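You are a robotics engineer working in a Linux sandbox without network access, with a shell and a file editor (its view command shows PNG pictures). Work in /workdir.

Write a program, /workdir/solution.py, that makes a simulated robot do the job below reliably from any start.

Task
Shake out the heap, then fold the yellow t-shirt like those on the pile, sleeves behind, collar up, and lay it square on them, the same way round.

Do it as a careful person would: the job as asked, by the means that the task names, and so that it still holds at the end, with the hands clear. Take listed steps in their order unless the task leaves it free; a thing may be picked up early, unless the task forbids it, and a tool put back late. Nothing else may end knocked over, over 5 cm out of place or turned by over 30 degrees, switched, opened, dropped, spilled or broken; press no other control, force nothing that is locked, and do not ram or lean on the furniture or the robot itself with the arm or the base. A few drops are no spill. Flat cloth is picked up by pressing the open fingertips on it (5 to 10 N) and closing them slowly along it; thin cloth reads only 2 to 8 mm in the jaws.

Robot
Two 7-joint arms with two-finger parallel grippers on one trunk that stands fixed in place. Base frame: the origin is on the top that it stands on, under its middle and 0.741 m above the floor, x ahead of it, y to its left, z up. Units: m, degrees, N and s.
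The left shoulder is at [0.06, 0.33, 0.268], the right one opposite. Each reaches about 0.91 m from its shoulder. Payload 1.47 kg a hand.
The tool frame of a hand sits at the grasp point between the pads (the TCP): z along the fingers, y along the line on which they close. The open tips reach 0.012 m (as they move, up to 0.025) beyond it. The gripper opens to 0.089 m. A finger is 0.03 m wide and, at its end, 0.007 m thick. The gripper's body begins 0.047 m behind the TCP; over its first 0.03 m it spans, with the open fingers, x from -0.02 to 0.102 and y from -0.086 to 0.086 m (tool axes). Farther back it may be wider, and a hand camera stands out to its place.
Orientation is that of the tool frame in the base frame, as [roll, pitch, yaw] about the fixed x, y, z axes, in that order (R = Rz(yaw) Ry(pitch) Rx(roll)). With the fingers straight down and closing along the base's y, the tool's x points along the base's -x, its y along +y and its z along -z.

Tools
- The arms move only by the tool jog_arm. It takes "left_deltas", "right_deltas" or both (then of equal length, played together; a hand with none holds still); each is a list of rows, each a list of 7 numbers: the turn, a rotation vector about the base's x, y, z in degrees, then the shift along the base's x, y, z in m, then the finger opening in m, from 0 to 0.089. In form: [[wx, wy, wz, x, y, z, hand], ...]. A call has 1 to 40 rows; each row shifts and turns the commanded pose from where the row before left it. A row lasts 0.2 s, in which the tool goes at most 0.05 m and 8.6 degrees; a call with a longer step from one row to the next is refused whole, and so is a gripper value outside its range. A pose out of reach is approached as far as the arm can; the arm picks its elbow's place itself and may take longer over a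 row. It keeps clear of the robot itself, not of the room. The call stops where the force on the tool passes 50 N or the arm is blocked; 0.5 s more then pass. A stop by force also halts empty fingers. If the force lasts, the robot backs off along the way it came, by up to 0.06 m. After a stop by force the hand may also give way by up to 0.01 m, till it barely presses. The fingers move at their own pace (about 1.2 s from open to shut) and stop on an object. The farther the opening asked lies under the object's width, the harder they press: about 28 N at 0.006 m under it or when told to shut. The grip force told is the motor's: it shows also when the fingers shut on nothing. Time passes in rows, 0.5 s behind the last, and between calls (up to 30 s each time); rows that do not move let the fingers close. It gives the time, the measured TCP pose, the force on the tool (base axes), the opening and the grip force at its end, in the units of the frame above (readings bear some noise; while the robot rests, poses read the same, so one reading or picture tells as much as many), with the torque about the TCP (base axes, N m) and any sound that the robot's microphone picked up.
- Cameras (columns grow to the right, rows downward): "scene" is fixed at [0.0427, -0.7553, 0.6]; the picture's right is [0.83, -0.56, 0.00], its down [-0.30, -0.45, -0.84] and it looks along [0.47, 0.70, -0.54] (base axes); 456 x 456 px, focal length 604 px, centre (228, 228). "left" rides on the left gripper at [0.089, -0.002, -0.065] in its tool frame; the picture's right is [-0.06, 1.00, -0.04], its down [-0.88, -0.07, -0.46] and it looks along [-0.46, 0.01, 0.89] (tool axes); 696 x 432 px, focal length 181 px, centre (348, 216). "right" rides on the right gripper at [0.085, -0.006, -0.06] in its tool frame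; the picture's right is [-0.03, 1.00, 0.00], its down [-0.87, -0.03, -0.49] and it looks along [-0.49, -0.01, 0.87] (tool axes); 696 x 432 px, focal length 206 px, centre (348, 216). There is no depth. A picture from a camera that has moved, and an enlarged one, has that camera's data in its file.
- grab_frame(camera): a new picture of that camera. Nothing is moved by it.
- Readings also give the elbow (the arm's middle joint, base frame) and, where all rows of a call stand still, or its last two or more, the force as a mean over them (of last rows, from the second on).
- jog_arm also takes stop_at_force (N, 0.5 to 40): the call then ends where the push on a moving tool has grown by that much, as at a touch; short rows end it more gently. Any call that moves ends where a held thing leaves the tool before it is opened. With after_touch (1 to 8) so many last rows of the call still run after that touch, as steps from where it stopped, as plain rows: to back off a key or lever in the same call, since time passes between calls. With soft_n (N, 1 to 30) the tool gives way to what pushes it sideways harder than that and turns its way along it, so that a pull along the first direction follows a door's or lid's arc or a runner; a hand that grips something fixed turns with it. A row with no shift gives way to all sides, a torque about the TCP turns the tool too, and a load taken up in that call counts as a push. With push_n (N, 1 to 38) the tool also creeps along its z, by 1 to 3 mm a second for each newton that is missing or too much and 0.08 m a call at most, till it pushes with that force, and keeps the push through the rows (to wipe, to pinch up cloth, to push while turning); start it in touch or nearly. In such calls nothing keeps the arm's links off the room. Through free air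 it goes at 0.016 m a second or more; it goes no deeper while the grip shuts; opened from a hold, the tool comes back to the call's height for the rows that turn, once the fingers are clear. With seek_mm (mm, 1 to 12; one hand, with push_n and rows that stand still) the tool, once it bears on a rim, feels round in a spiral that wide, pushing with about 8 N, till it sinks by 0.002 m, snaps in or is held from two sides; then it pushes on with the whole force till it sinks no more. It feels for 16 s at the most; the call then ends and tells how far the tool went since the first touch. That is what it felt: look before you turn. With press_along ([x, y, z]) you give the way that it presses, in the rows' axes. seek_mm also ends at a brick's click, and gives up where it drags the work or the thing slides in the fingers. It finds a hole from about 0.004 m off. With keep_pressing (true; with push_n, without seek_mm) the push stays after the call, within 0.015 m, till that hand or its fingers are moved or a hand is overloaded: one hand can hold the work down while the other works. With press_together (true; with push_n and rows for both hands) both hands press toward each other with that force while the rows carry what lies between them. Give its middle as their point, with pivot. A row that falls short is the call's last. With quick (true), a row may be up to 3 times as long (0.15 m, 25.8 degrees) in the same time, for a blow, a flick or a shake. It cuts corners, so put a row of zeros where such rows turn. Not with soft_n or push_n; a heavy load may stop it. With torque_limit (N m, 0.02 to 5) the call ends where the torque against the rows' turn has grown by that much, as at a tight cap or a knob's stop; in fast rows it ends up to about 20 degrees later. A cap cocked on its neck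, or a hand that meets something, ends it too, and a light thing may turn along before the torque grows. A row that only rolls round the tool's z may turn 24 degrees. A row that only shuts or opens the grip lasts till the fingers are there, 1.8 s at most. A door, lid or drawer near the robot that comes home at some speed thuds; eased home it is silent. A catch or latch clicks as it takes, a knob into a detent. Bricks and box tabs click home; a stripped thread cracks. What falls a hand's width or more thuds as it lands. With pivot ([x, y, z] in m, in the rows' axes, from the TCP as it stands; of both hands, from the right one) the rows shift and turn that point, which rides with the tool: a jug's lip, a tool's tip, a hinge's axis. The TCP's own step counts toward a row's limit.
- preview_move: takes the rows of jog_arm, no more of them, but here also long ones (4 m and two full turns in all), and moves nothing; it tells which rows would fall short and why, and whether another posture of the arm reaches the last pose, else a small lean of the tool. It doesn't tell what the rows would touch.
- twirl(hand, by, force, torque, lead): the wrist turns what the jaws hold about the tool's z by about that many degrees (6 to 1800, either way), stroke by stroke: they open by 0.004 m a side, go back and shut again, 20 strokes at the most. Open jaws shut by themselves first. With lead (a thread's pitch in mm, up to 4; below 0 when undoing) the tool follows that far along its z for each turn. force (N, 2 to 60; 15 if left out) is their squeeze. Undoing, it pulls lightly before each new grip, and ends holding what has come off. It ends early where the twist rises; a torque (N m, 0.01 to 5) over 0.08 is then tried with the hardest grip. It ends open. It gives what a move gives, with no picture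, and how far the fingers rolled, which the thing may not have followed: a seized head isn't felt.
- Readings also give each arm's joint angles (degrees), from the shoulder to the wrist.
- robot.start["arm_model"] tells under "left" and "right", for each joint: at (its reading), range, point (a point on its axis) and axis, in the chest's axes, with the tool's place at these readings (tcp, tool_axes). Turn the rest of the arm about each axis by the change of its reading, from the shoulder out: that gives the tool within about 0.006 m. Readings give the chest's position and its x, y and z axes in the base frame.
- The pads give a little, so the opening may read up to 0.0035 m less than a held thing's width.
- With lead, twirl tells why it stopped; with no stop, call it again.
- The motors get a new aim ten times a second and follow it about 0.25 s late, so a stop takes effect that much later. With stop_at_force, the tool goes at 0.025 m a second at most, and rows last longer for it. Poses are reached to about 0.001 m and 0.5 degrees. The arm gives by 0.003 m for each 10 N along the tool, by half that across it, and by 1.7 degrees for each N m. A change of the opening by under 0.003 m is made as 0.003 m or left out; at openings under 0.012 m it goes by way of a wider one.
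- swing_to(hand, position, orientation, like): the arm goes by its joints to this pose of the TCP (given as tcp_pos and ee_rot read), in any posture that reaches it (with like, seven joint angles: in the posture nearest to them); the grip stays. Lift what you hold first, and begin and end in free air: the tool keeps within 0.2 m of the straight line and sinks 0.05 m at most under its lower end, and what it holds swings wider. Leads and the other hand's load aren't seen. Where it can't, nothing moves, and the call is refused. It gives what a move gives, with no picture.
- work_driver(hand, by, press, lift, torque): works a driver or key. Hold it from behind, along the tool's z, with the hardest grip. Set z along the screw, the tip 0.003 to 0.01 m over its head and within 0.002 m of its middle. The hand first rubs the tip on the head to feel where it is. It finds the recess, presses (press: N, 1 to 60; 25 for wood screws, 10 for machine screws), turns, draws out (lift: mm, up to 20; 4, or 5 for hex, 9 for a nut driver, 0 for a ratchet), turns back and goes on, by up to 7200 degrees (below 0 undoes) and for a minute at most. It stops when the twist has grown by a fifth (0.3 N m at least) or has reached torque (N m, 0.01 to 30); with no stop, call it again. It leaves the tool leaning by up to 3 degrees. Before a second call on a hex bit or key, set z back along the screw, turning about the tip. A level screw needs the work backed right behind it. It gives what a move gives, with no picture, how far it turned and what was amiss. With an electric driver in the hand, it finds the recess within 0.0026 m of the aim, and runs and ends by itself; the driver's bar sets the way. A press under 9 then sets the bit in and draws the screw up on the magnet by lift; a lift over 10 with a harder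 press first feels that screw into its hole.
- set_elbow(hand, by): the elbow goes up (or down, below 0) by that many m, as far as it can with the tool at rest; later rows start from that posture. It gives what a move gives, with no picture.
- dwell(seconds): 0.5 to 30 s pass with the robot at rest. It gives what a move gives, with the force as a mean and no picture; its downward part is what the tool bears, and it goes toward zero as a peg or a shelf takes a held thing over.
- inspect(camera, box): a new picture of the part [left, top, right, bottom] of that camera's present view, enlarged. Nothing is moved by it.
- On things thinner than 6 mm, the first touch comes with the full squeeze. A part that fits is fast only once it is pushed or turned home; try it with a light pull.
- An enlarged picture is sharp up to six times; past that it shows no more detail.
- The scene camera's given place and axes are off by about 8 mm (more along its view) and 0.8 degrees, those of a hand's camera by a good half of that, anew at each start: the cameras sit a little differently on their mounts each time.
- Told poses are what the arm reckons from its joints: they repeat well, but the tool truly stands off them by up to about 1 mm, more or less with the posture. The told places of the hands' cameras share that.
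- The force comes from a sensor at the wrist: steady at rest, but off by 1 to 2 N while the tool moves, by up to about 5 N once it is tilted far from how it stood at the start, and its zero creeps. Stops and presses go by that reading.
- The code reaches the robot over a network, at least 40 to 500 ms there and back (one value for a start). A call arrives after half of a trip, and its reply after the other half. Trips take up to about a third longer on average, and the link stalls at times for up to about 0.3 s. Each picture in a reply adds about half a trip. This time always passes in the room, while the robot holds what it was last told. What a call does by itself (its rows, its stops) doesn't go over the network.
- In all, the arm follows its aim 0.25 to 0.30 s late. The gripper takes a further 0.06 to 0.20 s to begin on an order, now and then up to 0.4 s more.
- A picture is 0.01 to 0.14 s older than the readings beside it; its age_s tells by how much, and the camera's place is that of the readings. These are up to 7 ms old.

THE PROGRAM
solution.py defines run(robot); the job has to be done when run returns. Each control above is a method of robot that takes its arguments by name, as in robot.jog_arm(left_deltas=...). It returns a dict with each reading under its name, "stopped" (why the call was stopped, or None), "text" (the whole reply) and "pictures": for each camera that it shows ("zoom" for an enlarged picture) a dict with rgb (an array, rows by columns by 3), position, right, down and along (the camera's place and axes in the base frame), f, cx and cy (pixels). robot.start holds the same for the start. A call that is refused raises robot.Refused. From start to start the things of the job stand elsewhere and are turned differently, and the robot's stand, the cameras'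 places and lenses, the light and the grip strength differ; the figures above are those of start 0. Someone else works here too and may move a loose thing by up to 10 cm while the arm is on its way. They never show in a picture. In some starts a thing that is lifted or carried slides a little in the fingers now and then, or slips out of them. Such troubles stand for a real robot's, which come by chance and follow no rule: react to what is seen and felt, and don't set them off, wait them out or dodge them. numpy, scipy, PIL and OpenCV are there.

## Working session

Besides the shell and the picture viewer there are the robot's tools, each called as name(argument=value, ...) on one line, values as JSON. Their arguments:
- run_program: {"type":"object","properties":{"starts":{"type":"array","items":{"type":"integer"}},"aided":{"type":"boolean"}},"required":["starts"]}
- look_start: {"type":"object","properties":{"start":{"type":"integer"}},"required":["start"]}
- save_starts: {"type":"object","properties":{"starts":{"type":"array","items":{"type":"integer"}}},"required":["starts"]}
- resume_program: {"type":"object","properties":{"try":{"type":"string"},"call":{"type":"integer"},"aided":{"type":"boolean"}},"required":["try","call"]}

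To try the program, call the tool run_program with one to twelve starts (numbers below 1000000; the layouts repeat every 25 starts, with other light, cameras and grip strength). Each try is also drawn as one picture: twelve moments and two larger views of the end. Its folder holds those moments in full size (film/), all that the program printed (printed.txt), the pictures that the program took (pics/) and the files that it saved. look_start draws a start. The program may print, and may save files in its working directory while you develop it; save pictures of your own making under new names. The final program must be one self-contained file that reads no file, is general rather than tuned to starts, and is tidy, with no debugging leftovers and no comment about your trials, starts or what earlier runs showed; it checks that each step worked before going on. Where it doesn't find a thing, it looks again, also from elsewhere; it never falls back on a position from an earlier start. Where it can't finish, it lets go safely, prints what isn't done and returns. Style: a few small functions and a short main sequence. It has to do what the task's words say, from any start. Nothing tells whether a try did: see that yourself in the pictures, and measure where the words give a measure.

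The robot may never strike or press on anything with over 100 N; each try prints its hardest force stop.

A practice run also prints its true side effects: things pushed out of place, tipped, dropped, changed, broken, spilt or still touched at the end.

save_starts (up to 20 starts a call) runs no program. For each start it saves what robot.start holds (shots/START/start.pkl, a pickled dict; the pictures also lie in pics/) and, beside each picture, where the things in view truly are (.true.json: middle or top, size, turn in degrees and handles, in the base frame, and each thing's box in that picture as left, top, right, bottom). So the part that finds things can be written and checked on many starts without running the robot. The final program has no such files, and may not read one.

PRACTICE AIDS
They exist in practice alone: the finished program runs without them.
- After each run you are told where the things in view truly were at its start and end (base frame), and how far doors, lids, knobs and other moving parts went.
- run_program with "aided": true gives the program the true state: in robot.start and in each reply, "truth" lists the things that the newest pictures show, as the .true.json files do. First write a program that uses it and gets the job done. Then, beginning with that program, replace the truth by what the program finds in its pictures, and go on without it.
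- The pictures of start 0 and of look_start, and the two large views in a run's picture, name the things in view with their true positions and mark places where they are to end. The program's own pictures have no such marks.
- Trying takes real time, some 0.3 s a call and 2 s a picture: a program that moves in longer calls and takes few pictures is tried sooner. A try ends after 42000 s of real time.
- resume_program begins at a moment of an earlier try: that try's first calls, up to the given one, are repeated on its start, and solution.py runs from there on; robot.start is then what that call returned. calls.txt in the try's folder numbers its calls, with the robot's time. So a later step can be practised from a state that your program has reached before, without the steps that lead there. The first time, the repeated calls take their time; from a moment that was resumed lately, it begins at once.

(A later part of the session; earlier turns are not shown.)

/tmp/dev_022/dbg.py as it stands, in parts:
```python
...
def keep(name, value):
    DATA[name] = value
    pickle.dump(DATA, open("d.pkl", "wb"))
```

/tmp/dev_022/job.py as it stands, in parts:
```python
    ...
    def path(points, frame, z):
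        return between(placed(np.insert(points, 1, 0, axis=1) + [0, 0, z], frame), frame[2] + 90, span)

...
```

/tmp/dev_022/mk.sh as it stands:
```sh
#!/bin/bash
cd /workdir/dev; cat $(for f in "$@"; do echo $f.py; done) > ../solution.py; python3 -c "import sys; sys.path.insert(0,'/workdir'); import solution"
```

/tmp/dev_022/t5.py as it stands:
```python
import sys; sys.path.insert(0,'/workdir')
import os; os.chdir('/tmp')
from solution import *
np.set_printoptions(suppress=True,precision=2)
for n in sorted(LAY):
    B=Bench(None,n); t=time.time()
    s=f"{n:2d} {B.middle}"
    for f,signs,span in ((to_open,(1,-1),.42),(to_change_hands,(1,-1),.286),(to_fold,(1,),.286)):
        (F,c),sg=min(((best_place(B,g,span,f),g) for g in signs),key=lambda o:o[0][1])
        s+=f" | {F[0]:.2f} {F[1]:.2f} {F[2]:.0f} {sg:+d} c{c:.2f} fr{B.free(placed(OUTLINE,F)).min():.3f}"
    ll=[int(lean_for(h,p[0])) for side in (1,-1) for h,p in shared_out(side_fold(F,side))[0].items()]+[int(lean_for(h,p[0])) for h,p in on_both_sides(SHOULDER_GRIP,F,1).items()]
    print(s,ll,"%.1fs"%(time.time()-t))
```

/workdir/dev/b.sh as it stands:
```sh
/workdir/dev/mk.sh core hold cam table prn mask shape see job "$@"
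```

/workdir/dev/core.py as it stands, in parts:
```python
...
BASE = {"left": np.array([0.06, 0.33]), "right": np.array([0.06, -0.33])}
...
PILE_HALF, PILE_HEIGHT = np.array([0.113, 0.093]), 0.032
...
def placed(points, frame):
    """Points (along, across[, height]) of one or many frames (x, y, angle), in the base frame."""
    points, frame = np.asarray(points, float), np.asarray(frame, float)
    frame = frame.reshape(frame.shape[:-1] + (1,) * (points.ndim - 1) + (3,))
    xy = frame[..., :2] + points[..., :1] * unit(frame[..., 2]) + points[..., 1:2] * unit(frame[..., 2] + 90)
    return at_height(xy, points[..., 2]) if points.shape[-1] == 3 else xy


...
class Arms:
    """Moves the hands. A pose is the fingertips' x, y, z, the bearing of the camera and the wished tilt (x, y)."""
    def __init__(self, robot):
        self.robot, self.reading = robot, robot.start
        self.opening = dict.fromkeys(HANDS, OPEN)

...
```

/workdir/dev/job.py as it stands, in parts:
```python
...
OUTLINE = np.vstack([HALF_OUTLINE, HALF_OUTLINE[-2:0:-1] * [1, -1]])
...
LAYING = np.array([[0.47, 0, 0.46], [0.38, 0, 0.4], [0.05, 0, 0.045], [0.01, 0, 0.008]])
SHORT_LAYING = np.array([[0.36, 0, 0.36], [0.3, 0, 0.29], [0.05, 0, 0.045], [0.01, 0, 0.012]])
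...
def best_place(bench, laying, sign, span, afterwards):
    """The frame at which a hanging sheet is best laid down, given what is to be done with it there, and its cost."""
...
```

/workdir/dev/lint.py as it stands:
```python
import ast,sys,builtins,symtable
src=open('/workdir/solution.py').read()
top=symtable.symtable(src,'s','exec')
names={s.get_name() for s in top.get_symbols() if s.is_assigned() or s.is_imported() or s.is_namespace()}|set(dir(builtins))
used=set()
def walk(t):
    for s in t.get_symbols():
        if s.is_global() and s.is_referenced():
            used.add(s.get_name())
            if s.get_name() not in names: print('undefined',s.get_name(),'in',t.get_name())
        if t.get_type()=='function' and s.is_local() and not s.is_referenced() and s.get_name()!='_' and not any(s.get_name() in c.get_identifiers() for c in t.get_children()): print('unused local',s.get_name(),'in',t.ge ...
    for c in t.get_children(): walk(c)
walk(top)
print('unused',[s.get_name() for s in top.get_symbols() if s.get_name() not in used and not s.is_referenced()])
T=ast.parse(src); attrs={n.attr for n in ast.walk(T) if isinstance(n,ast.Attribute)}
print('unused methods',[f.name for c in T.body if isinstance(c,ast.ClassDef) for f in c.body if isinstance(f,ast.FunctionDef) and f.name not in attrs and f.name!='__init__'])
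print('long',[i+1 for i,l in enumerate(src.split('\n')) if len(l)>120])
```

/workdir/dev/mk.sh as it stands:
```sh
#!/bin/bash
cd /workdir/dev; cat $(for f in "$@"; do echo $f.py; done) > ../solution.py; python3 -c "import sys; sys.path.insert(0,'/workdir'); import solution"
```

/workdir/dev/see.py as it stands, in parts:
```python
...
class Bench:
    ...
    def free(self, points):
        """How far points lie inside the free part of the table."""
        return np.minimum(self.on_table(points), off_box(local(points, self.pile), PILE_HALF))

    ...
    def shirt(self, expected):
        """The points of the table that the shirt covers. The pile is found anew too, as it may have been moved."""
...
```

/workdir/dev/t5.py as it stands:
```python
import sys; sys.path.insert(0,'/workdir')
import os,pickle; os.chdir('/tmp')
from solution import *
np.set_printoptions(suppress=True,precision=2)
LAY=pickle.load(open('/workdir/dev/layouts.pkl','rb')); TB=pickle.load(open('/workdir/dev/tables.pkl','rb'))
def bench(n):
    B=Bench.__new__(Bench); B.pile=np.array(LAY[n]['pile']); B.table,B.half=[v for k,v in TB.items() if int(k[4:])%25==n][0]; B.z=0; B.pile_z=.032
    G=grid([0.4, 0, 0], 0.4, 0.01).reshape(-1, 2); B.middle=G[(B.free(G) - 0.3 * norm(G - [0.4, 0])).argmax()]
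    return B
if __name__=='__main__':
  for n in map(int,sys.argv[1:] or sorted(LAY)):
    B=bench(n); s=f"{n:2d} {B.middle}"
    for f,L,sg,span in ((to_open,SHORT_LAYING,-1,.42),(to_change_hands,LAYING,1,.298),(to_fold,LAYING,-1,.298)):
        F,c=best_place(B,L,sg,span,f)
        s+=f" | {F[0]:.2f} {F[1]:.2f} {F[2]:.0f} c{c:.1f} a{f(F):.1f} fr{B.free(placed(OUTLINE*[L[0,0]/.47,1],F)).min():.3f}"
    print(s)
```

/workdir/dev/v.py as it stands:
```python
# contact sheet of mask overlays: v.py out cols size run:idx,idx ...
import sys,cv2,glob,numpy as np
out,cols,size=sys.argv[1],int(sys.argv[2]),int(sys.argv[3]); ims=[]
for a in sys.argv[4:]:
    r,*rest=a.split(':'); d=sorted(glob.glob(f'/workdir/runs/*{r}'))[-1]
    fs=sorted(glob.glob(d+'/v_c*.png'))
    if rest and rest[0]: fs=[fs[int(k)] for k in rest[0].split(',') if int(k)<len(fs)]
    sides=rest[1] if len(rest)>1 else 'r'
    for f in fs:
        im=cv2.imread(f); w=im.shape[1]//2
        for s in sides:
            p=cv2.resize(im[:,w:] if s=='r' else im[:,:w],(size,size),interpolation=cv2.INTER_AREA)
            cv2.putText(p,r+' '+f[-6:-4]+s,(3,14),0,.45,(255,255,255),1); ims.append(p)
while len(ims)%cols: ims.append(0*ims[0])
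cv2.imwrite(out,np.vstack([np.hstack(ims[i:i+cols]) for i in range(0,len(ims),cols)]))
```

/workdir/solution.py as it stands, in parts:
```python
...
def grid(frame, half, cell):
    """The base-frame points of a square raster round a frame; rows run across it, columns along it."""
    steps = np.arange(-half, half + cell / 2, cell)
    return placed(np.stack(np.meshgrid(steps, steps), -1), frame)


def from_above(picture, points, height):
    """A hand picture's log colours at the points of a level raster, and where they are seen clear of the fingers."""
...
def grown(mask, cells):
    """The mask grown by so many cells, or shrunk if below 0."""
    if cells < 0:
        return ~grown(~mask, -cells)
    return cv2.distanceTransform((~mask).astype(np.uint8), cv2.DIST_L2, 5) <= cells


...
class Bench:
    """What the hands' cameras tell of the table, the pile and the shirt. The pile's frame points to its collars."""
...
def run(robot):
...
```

View /tmp/a.png

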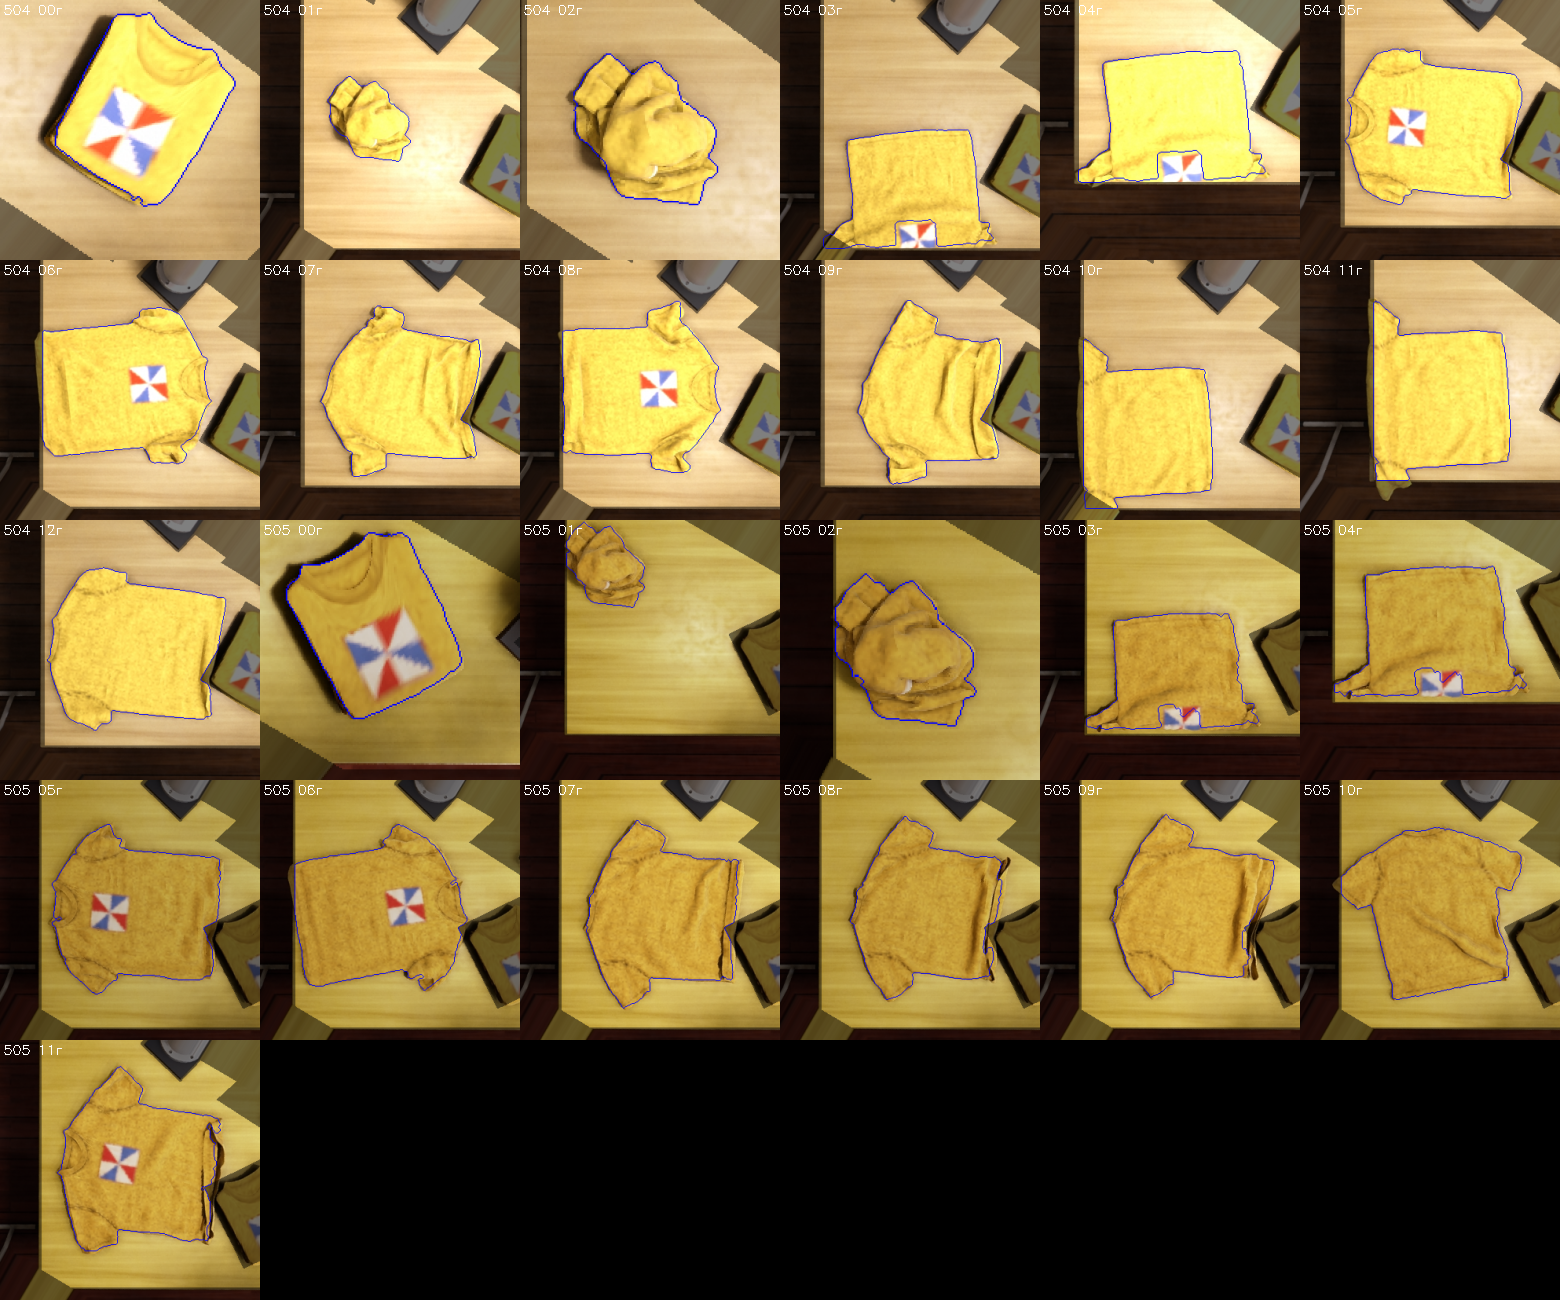

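```bash
cd /workdir && cat > dev/t20.py <<'E'
from t5 import *
def draw(B,frames,label,S=300):
    im=np.full((S,S,3),40,np.uint8)
    def px(p): p=np.asarray(p); return np.stack([S/2-p[...,1]*S/1.3-10, S*0.85-p[...,0]*S/1.3],-1).astype(np.int32)
    sq=np.array([[1,1],[1,-1],[-1,-1],[-1,1]])
    cv2.fillPoly(im,[px(placed(sq*B.half,B.table))],(150,180,210))
    cv2.fillPoly(im,[px(placed(sq*PILE_HALF,B.pile))],(0,200,230)); cv2.line(im,tuple(px(B.pile[:2])),tuple(px(placed([.11,0],B.pile))),(0,0,0))
    for b in [*BASE.values(),[0,0]]: cv2.circle(im,tuple(px(b)),int(.065*S/1.3),(255,255,255),-1)
    for F,c in zip(frames,[(0,130,0),(255,0,0),(0,0,255)]):
        cv2.polylines(im,[px(placed(OUTLINE*[.75 if c[1] else 1,1],F))],True,c)
    cv2.putText(im,label,(3,12),0,.42,(255,255,255)); return im
if __name__=='__main__':
  ims=[]
  for n in sorted(LAY):
    if n==14: continue
    B=bench(n); fs=[];s=str(n)
    for f,L,sg,span in ((to_open,SHORT_LAYING,-1,.42),(to_change_hands,LAYING,1,.298),(to_fold,LAYING,-1,.298)):
        F,c=best_place(B,L,sg,span,f); fs.append(F); s+=f"  {c:.1f}/{B.free(placed(OUTLINE*[L[0,0]/.47,1],F)).min()*100:.0f}"
    ims.append(draw(B,fs,s))
  cv2.imwrite('/tmp/a.png',np.vstack([np.hstack(ims[i:i+6]) for i in range(0,24,6)]))
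E
cd dev && time python3 t20.py
```

```text
real	0m41.602s
user	0m36.791s
sys	0m4.938s
```

View /tmp/a.png

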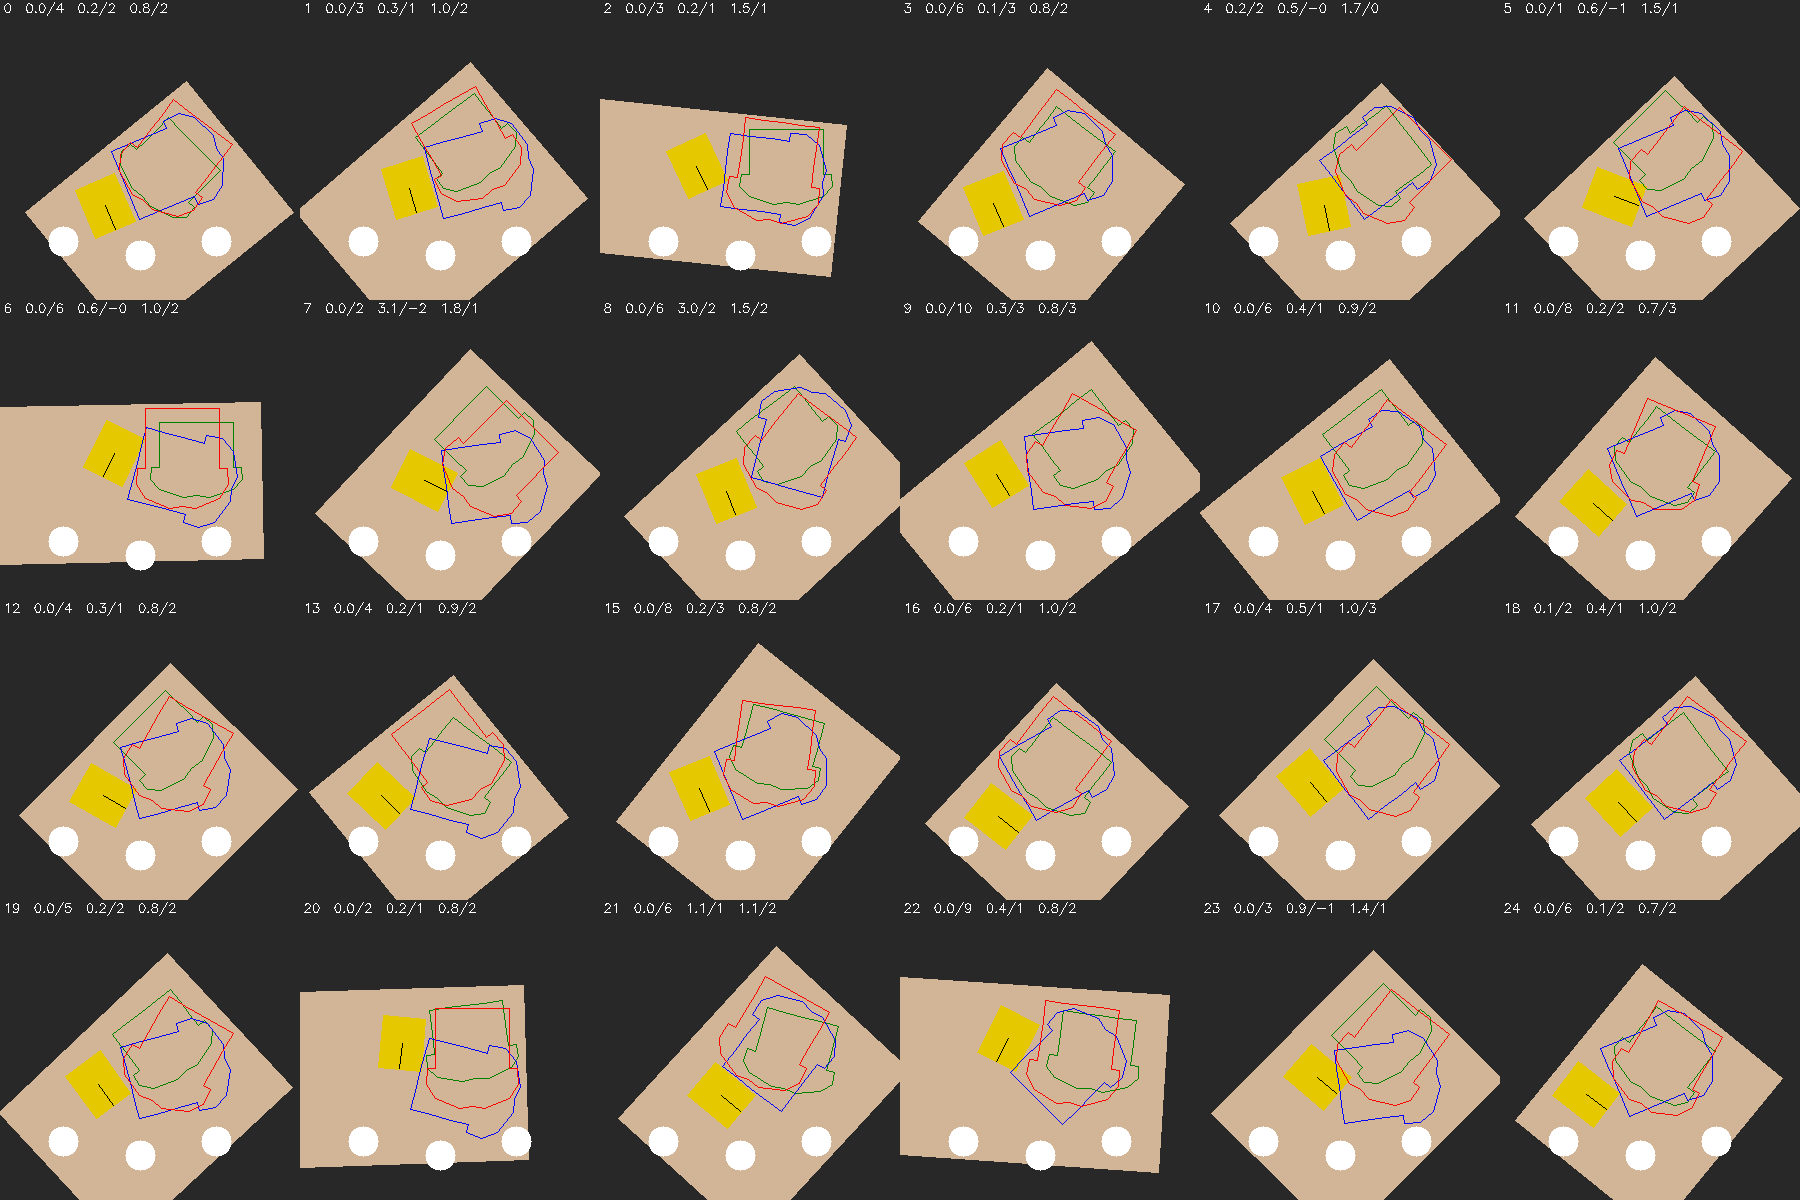

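```bash
cd /workdir && python3 dev/v.py /tmp/a.png 6 290 500:3,4,5,6,7,8 501:3,4,5,6,7,8 503:3,4,5,6,7,8,9,10;  for s in 501 502 503; do echo; echo == $s; grep '^##' runs/029_start$s/log.txt | grep -v -e find_print -e '## c[0-9]' -e '## shirt' | cut -c1-200; done; tail -12 runs/029_start502/log.txt | cut -c1-330
```

```text
== 501
## mount_errors 8 [[0.003, -0.002, 0.001, 0.005, 0.003, -0.001], [-0.002, 0.002, 0.005, 0.001, 0.001, 0.003]] 0.027
## find_hem None
## best_place to_open [0.605, -0.021, -142.5] 0.0
## pinch 0.04 [0.0044, 0.0052] [-0.004, -0.007]
## stretch 0.431
## find_hem [0.377, -0.174, 40.0] [[0.157, 0.159, 0.161], [-0.158, -0.159, -0.165]] [0.286, 0.29]
## best_place to_change_hands [0.313, 0.028, -75.0] 0.334
## pinch 0.032 [0.0044, 0.006] [-0.007, -0.007]
## find_hem [0.309, 0.032, 285.0] [[0.159, 0.161, 0.159], [-0.159, -0.159, -0.159]] [0.416, 0.424]
## best_place to_fold [0.651, -0.015, -150.0] 1.021
## pinch 0.032 [0.0036, 0.0044] [-0.007, -0.007]
## find_hem [0.658, -0.012, 210.0] [[0.16, 0.162, 0.161], [-0.162, -0.16, -0.16]] [0.41, 0.419]
## centred [0.659, -0.014, 209.112] [[0.158, 0.162, 0.162, 0.182, 0.166], [-0.163, -0.16, -0.158, -0.19, -0.171]]
## pinch 0.03 [0.0036, 0.0036] [-0.005, -0.007]

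== 502
## mount_errors 8 [[0.002, 0.002, -0.003, 0.002, 0.005, -0.002], [-0.0, 0.001, 0.014, 0.0, -0.013, 0.018]] 0.037
## find_hem None
## best_place to_open [0.187, 0.343, -105.0] 2.091

== 503
## mount_errors 7 [[-0.001, -0.001, -0.001, 0.003, 0.002, 0.0], [-0.002, -0.001, 0.002, 0.005, -0.004, 0.002]] 0.034
## find_hem None
## best_place to_open [0.545, -0.199, 142.5] 0.0
## pinch 0.04 [0.0073, 0.0047] [0.004, 0.002]
## stretch 0.405
## find_hem [0.343, -0.025, 326.0] [[0.157, 0.158, 0.16], [-0.156, -0.158, -0.184]] [0.281, 0.278]
## best_place to_change_hands [0.316, 0.108, -67.5] 0.138
## pinch 0.032 [0.0023, 0.0023] [0.001, 0.001]
## find_hem [0.308, 0.113, 293.0] [[0.161, 0.162, 0.16], [-0.159, -0.162, -0.164]] [0.416, 0.43]
## best_place to_fold [0.62, -0.199, 142.5] 0.766
## pinch 0.032 [0.0044, 0.0029] [0.001, 0.0]
## find_hem [0.625, -0.208, 142.0] [[0.159, 0.16, 0.16], [-0.16, -0.159, -0.157]] [0.419, 0.423]
## centred [0.627, -0.21, 141.995] [[0.158, 0.16, 0.16, 0.201, 0.172], [-0.16, -0.159, -0.157, -0.199, -0.182]]
## pinch 0.03 [0.0047, 0.0031] [0.001, 0.001]
## pinch 0.03 [0.0047, 0.0039] [0.001, 0.001]
## centred [0.622, -0.213, 140.859] [[0.085, 0.085, 0.086, 0.084, 0.083], [-0.087, -0.087, -0.084, -0.082, -0.079]]
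## pinch 0.07 [0.0081, 0.0075] [0.005, 0.004]
## c02 0.021 0.041
## shirt [0.388, 0.189, 206.107] 0.005 0.037 None
## find_hem None
## best_place to_open [0.187, 0.343, -105.0] 2.091
jog 9 {'quick': True} 4s t=38.9 ('l', [0.164, -0.24, 0.172, -13.5, 0.366, -0.191], [0.4, 0.3, 0.5], 0.04, [-49, -44, 109, 90, 42, 76, 40]) ('r', [0.317, -0.195, 0.16, 49.2, -0.055, -0.217], [0.1, 0.1, 0.1], 0.0392, [18, -34, 8, 154, 5, 59, -26])
STOP t=38.9 None ['left hand out of reach, approached as far as the arm can: row 9 (row 9: the arm would meet the other arm; short by 0.054 m and 3.0 degrees)']
jog 4 {} 1s t=39.9 ('l', [0.165, -0.241, 0.173, -13.601, 0.415, -0.409], [0.1, 0.1, -0.1], 0.04, [-49, -44, 109, 90, 42, 76, 40]) ('r', [0.317, -0.195, 0.16, 49.2, -0.055, -0.217], [0.1, 0.1, 0.0], 0.0392, [18, -34, 8, 154, 5, 59, -26])
STOP t=39.9 None ['left hand out of reach, approached as far as the arm can: row 1 (row 1: the arm would meet the other arm; short by 0.009 m and 0.0 degrees)']
jog 7 {} 2s t=41.9 ('l', [0.168, -0.262, 0.108, -12.4, 0.272, -0.162], [0.0, 0.0, 0.4], 0.04, [-56, -48, 118, 89, 44, 69, 41]) ('r', [0.318, -0.195, 0.074, 49.1, 0.121, 0.292], [0.1, 0.0, 0.3], 0.0392, [28, -22, -1, 162, 0, 39, -21])
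STOP t=41.9 None ['left hand out of reach, approached as far as the arm can: row 4 (row 4: the arm would meet the other arm; short by 0.03 m and 1.0 degrees)']
jog 6 {} 2s t=43.6 ('l', [0.168, -0.262, 0.12, -12.5, 0.271, -0.163], [0.2, 0.2, 0.0], 0.0348, [-55, -47, 117, 88, 43, 70, 42]) ('r', [0.318, -0.195, 0.112, 49.2, 0.327, 0.378], [0.1, 0.1, 0.2], 0.0352, [28, -28, -1, 160, 0, 48, -21])
STOP t=43.6 None ['left hand out of reach, approached as far as the arm can: row 5 (row 5: the arm would meet the other arm; short by 0.024 m and 0.0 degrees)']
```

View /tmp/a.png

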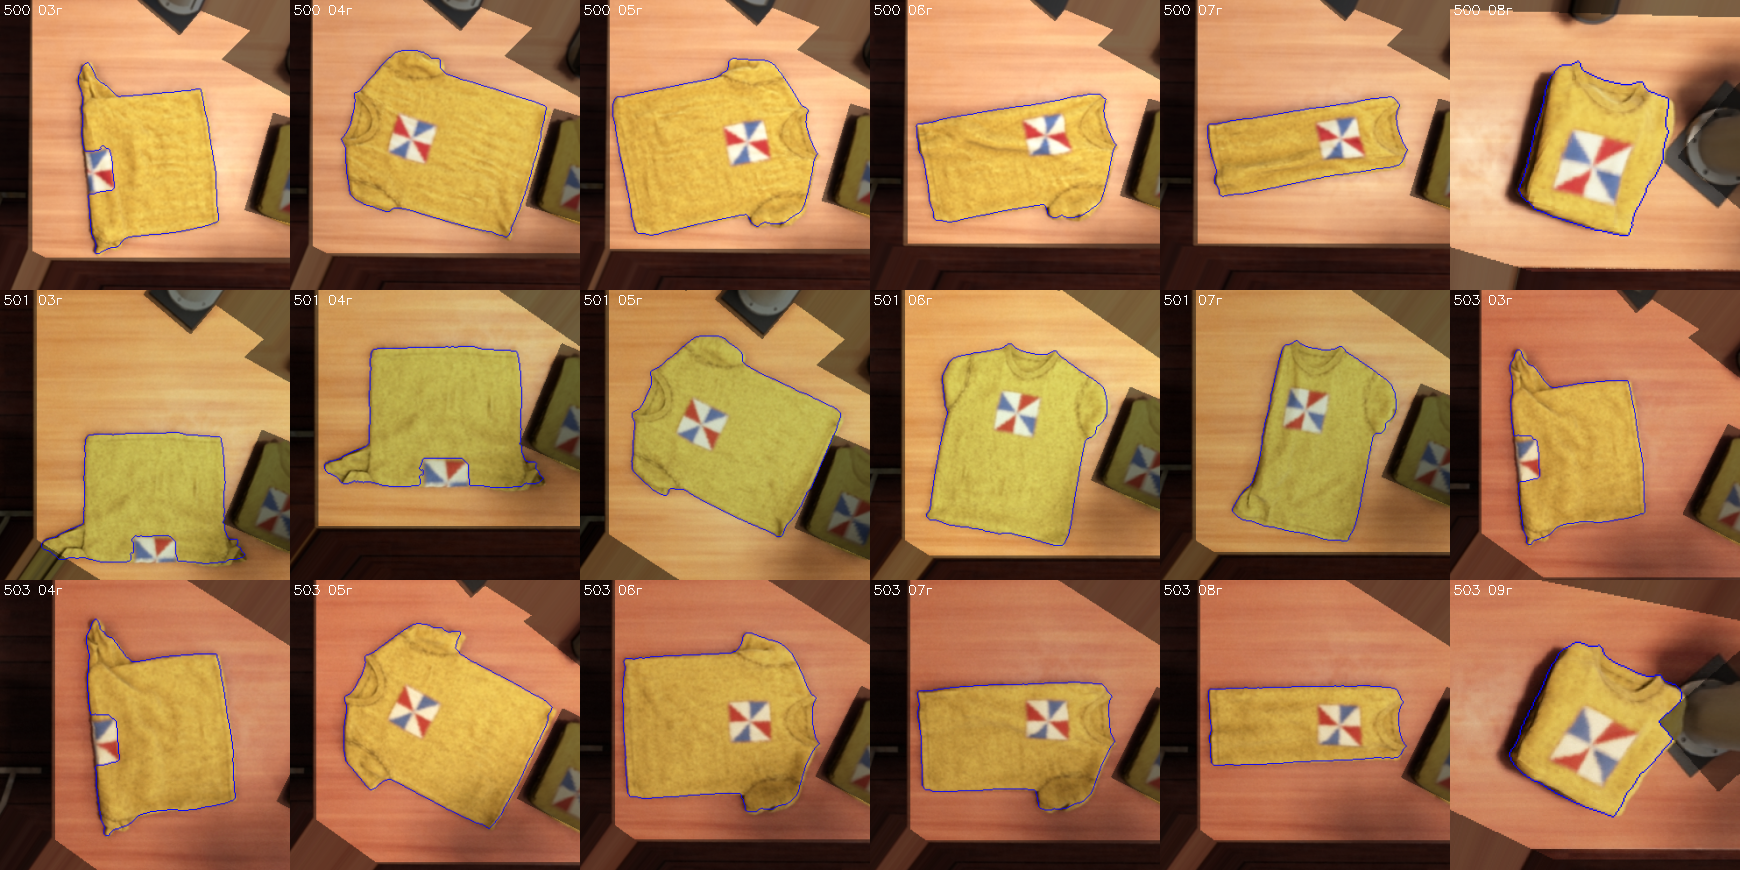

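```bash
cd /workdir && cat > dev/e.py <<'E'
# end views in the pile frame: e.py out cols size run...
import sys; sys.path.insert(0,'/workdir')
import os,pickle,glob; os.chdir('/tmp')
from solution import *
out,cols,size=sys.argv[1],int(sys.argv[2]),int(sys.argv[3]); ims=[]
for r in sys.argv[4:]:
    d=sorted(glob.glob(f'/workdir/runs/*{r}'))[-1]; D=pickle.load(open(d+'/d.pkl','rb'))
    if 'end' not in D: continue
    P,pile,z=D['end']
    for p in P:
        c,_=from_above(p,grid(pile,.16,.32/(size-1)),z+.02); im=np.clip(np.exp(c)-12,0,255).astype(np.uint8)[...,::-1].copy()
        for h,col in ((PILE_HALF,(255,0,0)),):
            a=((.16-h)/.32*size).astype(int); cv2.rectangle(im,tuple(a),tuple(size-a),col)
        im=np.ascontiguousarray(np.rot90(im[::-1])); cv2.putText(im,r,(3,14),0,.5,(255,255,255)); ims.append(im)
while len(ims)%cols: ims.append(0*ims[0])
cv2.imwrite(out,np.vstack([np.hstack(ims[i:i+cols]) for i in range(0,len(ims),cols)]))
E
python3 dev/e.py /tmp/a.png 4 450 500 503; ls runs/029_start501/film; grep -n "pinch 0.03 " -B6 -A6 runs/029_start501/log.txt | cut -c1-300
```

```text
00_0s.png
01_19s.png
02_32s.png
03_49s.png
04_61s.png
05_81s.png
06_93s.png
07_116s.png
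08_131s.png
09_160s.png
10_178s.png
11_200s.png
100-jog 6 {'quick': True} 3s t=172.7 ('l', [0.676, -0.093, 0.16, -16.245, 10.47, -7.36], [0.1, -0.3, 0.1], 0.0296, [40, 52, -12, 51, 11, 64, 13]) ('r', [0.343, -0.276, 0.161, 28.699, 0.407, -0.119], [0.0, -0.1, 0.8], 0.0304, [48, -41, -34, 154, -24, 64, 4])
101-jog 6 {} 20s t=176.6 ('l', [0.675, -0.093, 0.001, -16.341, 7.679, -5.456], [0.0, -0.3, 1.0], 0.0296, [39, 65, -10, 52, 11, 53, 13]) ('r', [0.343, -0.276, 0.001, 28.699, 0.359, -0.031], [0.1, -0.1, 0.5], 0.0304, [53, -9, -47, 165, -19, 21, -4])
102-jog 3 {'push_n': 7} 21s t=178.0 ('l', [0.677, -0.094, -0.004, -16.234, 7.717, -5.346], [-0.4, 0.1, 3.6], 0.0296, [39, 66, -10, 51, 11, 53, 13]) ('r', [0.343, -0.276, -0.006, 28.7, 0.271, -0.079], [0.2, 0.3, 0.7], 0.0304, [55, -6, -48, 165, -16, 19, -6])
103-jog 4 {'push_n': 7} 23s t=179.7 ('l', [0.678, -0.094, -0.004, -16.336, 7.804, -5.388], [-1.2, 0.8, 6.4], 0.03, [39, 66, -10, 50, 11, 53, 13]) ('r', [0.343, -0.276, -0.007, 28.6, 0.399, 0.104], [0.6, -0.3, 4.2], 0.0304, [55, -6, -49, 165, -15, 18, -7])
104-jog 6 {'push_n': 7} 27s t=181.7 ('l', [0.678, -0.094, -0.004, -16.328, 7.832, -5.291], [-1.2, 1.3, 6.6], 0.03, [39, 66, -10, 50, 11, 53, 13]) ('r', [0.344, -0.275, -0.007, 28.7, 0.399, 0.104], [-0.4, -0.5, 6.4], 0.0304, [56, -6, -49, 165, -14, 18, -7])
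105-jog 5 {'push_n': 7} 28s t=183.6 ('l', [0.678, -0.094, -0.005, -16.221, 7.553, -5.194], [-0.7, 1.2, 5.7], 0.0036, [39, 67, -10, 49, 11, 54, 13]) ('r', [0.344, -0.275, -0.007, 29.2, 0.398, 0.108], [-0.6, -0.2, 6.5], 0.0036, [56, -6, -49, 165, -14, 18, -8])
106:## pinch 0.03 [0.0036, 0.0036] [-0.005, -0.007]
107-jog 19 {} 103s t=188.2 ('l', [0.677, -0.095, -0.003, -16.547, 7.852, -5.539], [-1.3, 1.0, 4.1], 0.0032, [38, 66, -9, 51, 10, 53, 13]) ('r', [0.344, -0.278, -0.001, 28.4, -0.223, -0.007], [0.0, 0.3, 1.0], 0.0032, [53, -8, -47, 165, -16, 21, -6])
108-jog 6 {} 41s t=190.4 ('l', [0.667, -0.088, 0.062, -16.049, 7.996, -5.498], [0.1, -0.5, 0.3], 0.0352, [39, 56, -9, 58, 9, 56, 14]) ('r', [0.343, -0.278, 0.067, 28.4, -0.223, -0.007], [0.2, 0.0, 0.4], 0.0352, [46, -26, -40, 162, -26, 41, 1])
109-jog 7 {'quick': True} 3s t=193.5 ('l', [0.391, 0.209, 0.549, -30.316, 20.65, -11.638], [0.2, -0.1, 0.2], 0.0884, [41, -31, -12, 94, -6, 92, -2]) ('r', [0.391, -0.261, 0.55, 11.2, 16.578, 3.283], [0.1, 0.2, 0.1], 0.0884, [45, -27, -17, 86, -13, 103, 12])
110-## find_print [0.33, 0.142, 17.511] 0.955
111-## find_print [0.333, 0.144, 17.501] 0.947
112-## c07 0.107 0.168
```

View /tmp/a.png

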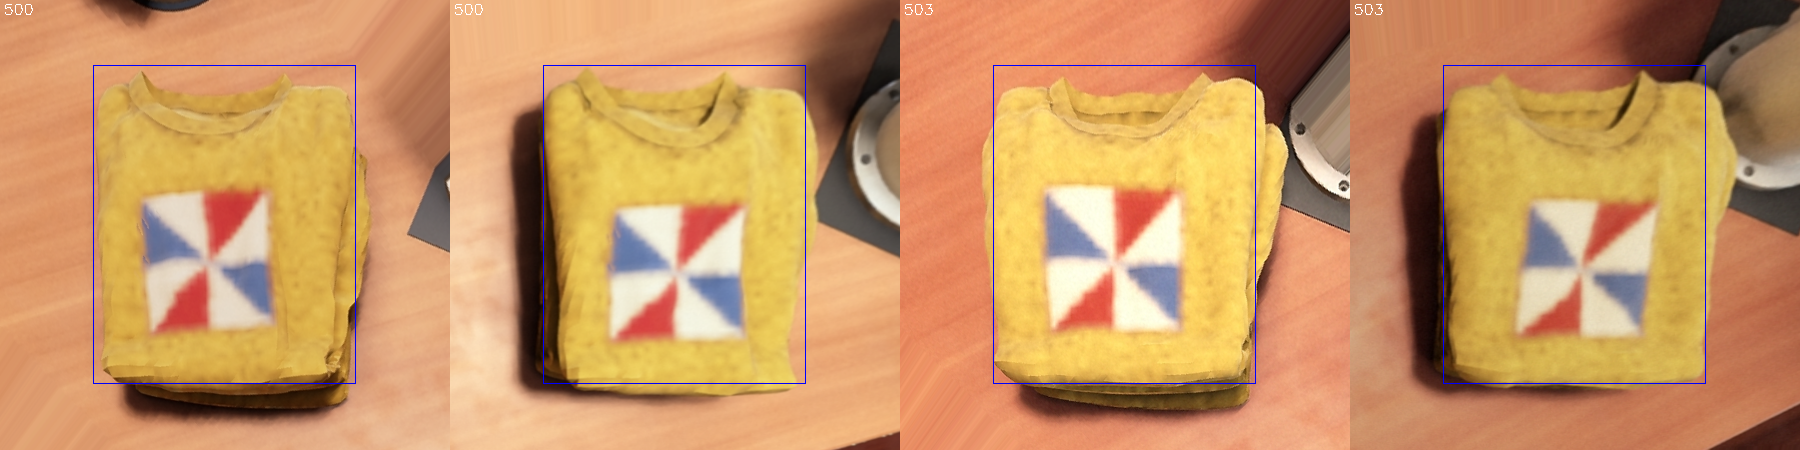

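```bash
cd /workdir && cat > dev/t21.py <<'E'
import sys; sys.path.insert(0,'/workdir')
import os,pickle,glob; os.chdir('/tmp')
from solution import *
ims=[]
for r in sys.argv[1:]:
    d=sorted(glob.glob(f'/workdir/runs/*{r}'))[-1]; b=pickle.load(open(d+'/d.pkl','rb'))['bench']
    B=Bench.__new__(Bench); vars(B).update(b); print(r,B.table.round(3),B.half.round(3),B.middle,B.pile)
    P=grid([.3,0,0],.9,.003)
    for p in B.pictures:
        c,s=from_above(p,P,B.z); im=np.clip(np.exp(c)-12,0,255).astype(np.uint8)[...,::-1].copy(); im[~s]//=2
        m=B.free(P)>0; im[grown(m,1)&~m]=(255,0,0); ims.append(np.rot90(im[::-1]))
cv2.imwrite('/tmp/a.png',np.hstack(ims))
E
python3 dev/t21.py 502; python3 dev/v.py /tmp/b.png 6 290 502::lr
```

```text
502 [1.73000e-01 2.30000e-02 1.83015e+02] [0.211 0.344] [ 0.22 -0.08] [3.87881521e-01 1.89052368e-01 2.06107025e+02]
```

View /tmp/a.png

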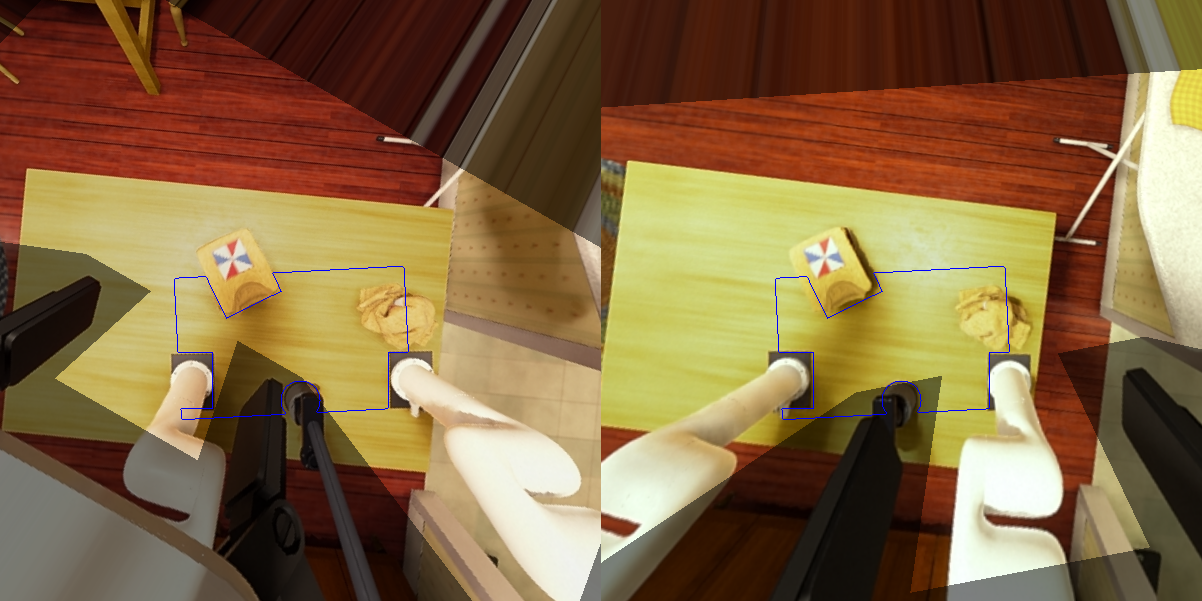

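View /tmp/b.png

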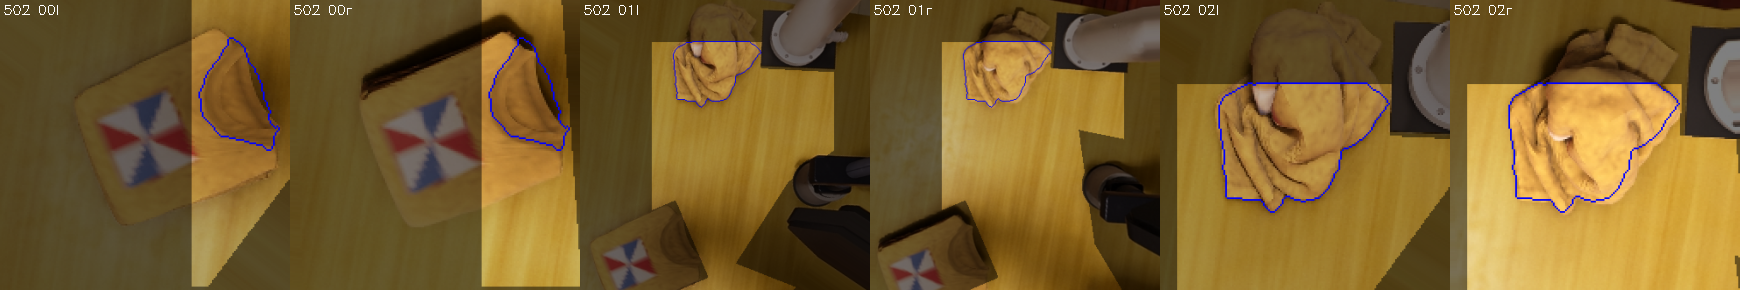

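```bash
cd /workdir
cat > dev/p1.py <<'E'
def run(robot):
    arms = Arms(robot)
    keep("truth", robot.start.get("truth"))
    B = Bench.__new__(Bench)
    try:
        B.__init__(arms)
        keep("truth2", arms.reading.get("truth"))
        keep("bench", {k: v for k, v in vars(B).items() if k != "arms"})
        cells = B.shirt(B.middle)
        keep("cells", cells)
    except Failed as why:
        print(why)
E
dev/b.sh dbg dbg2 p1
```

```text
(no output)
```

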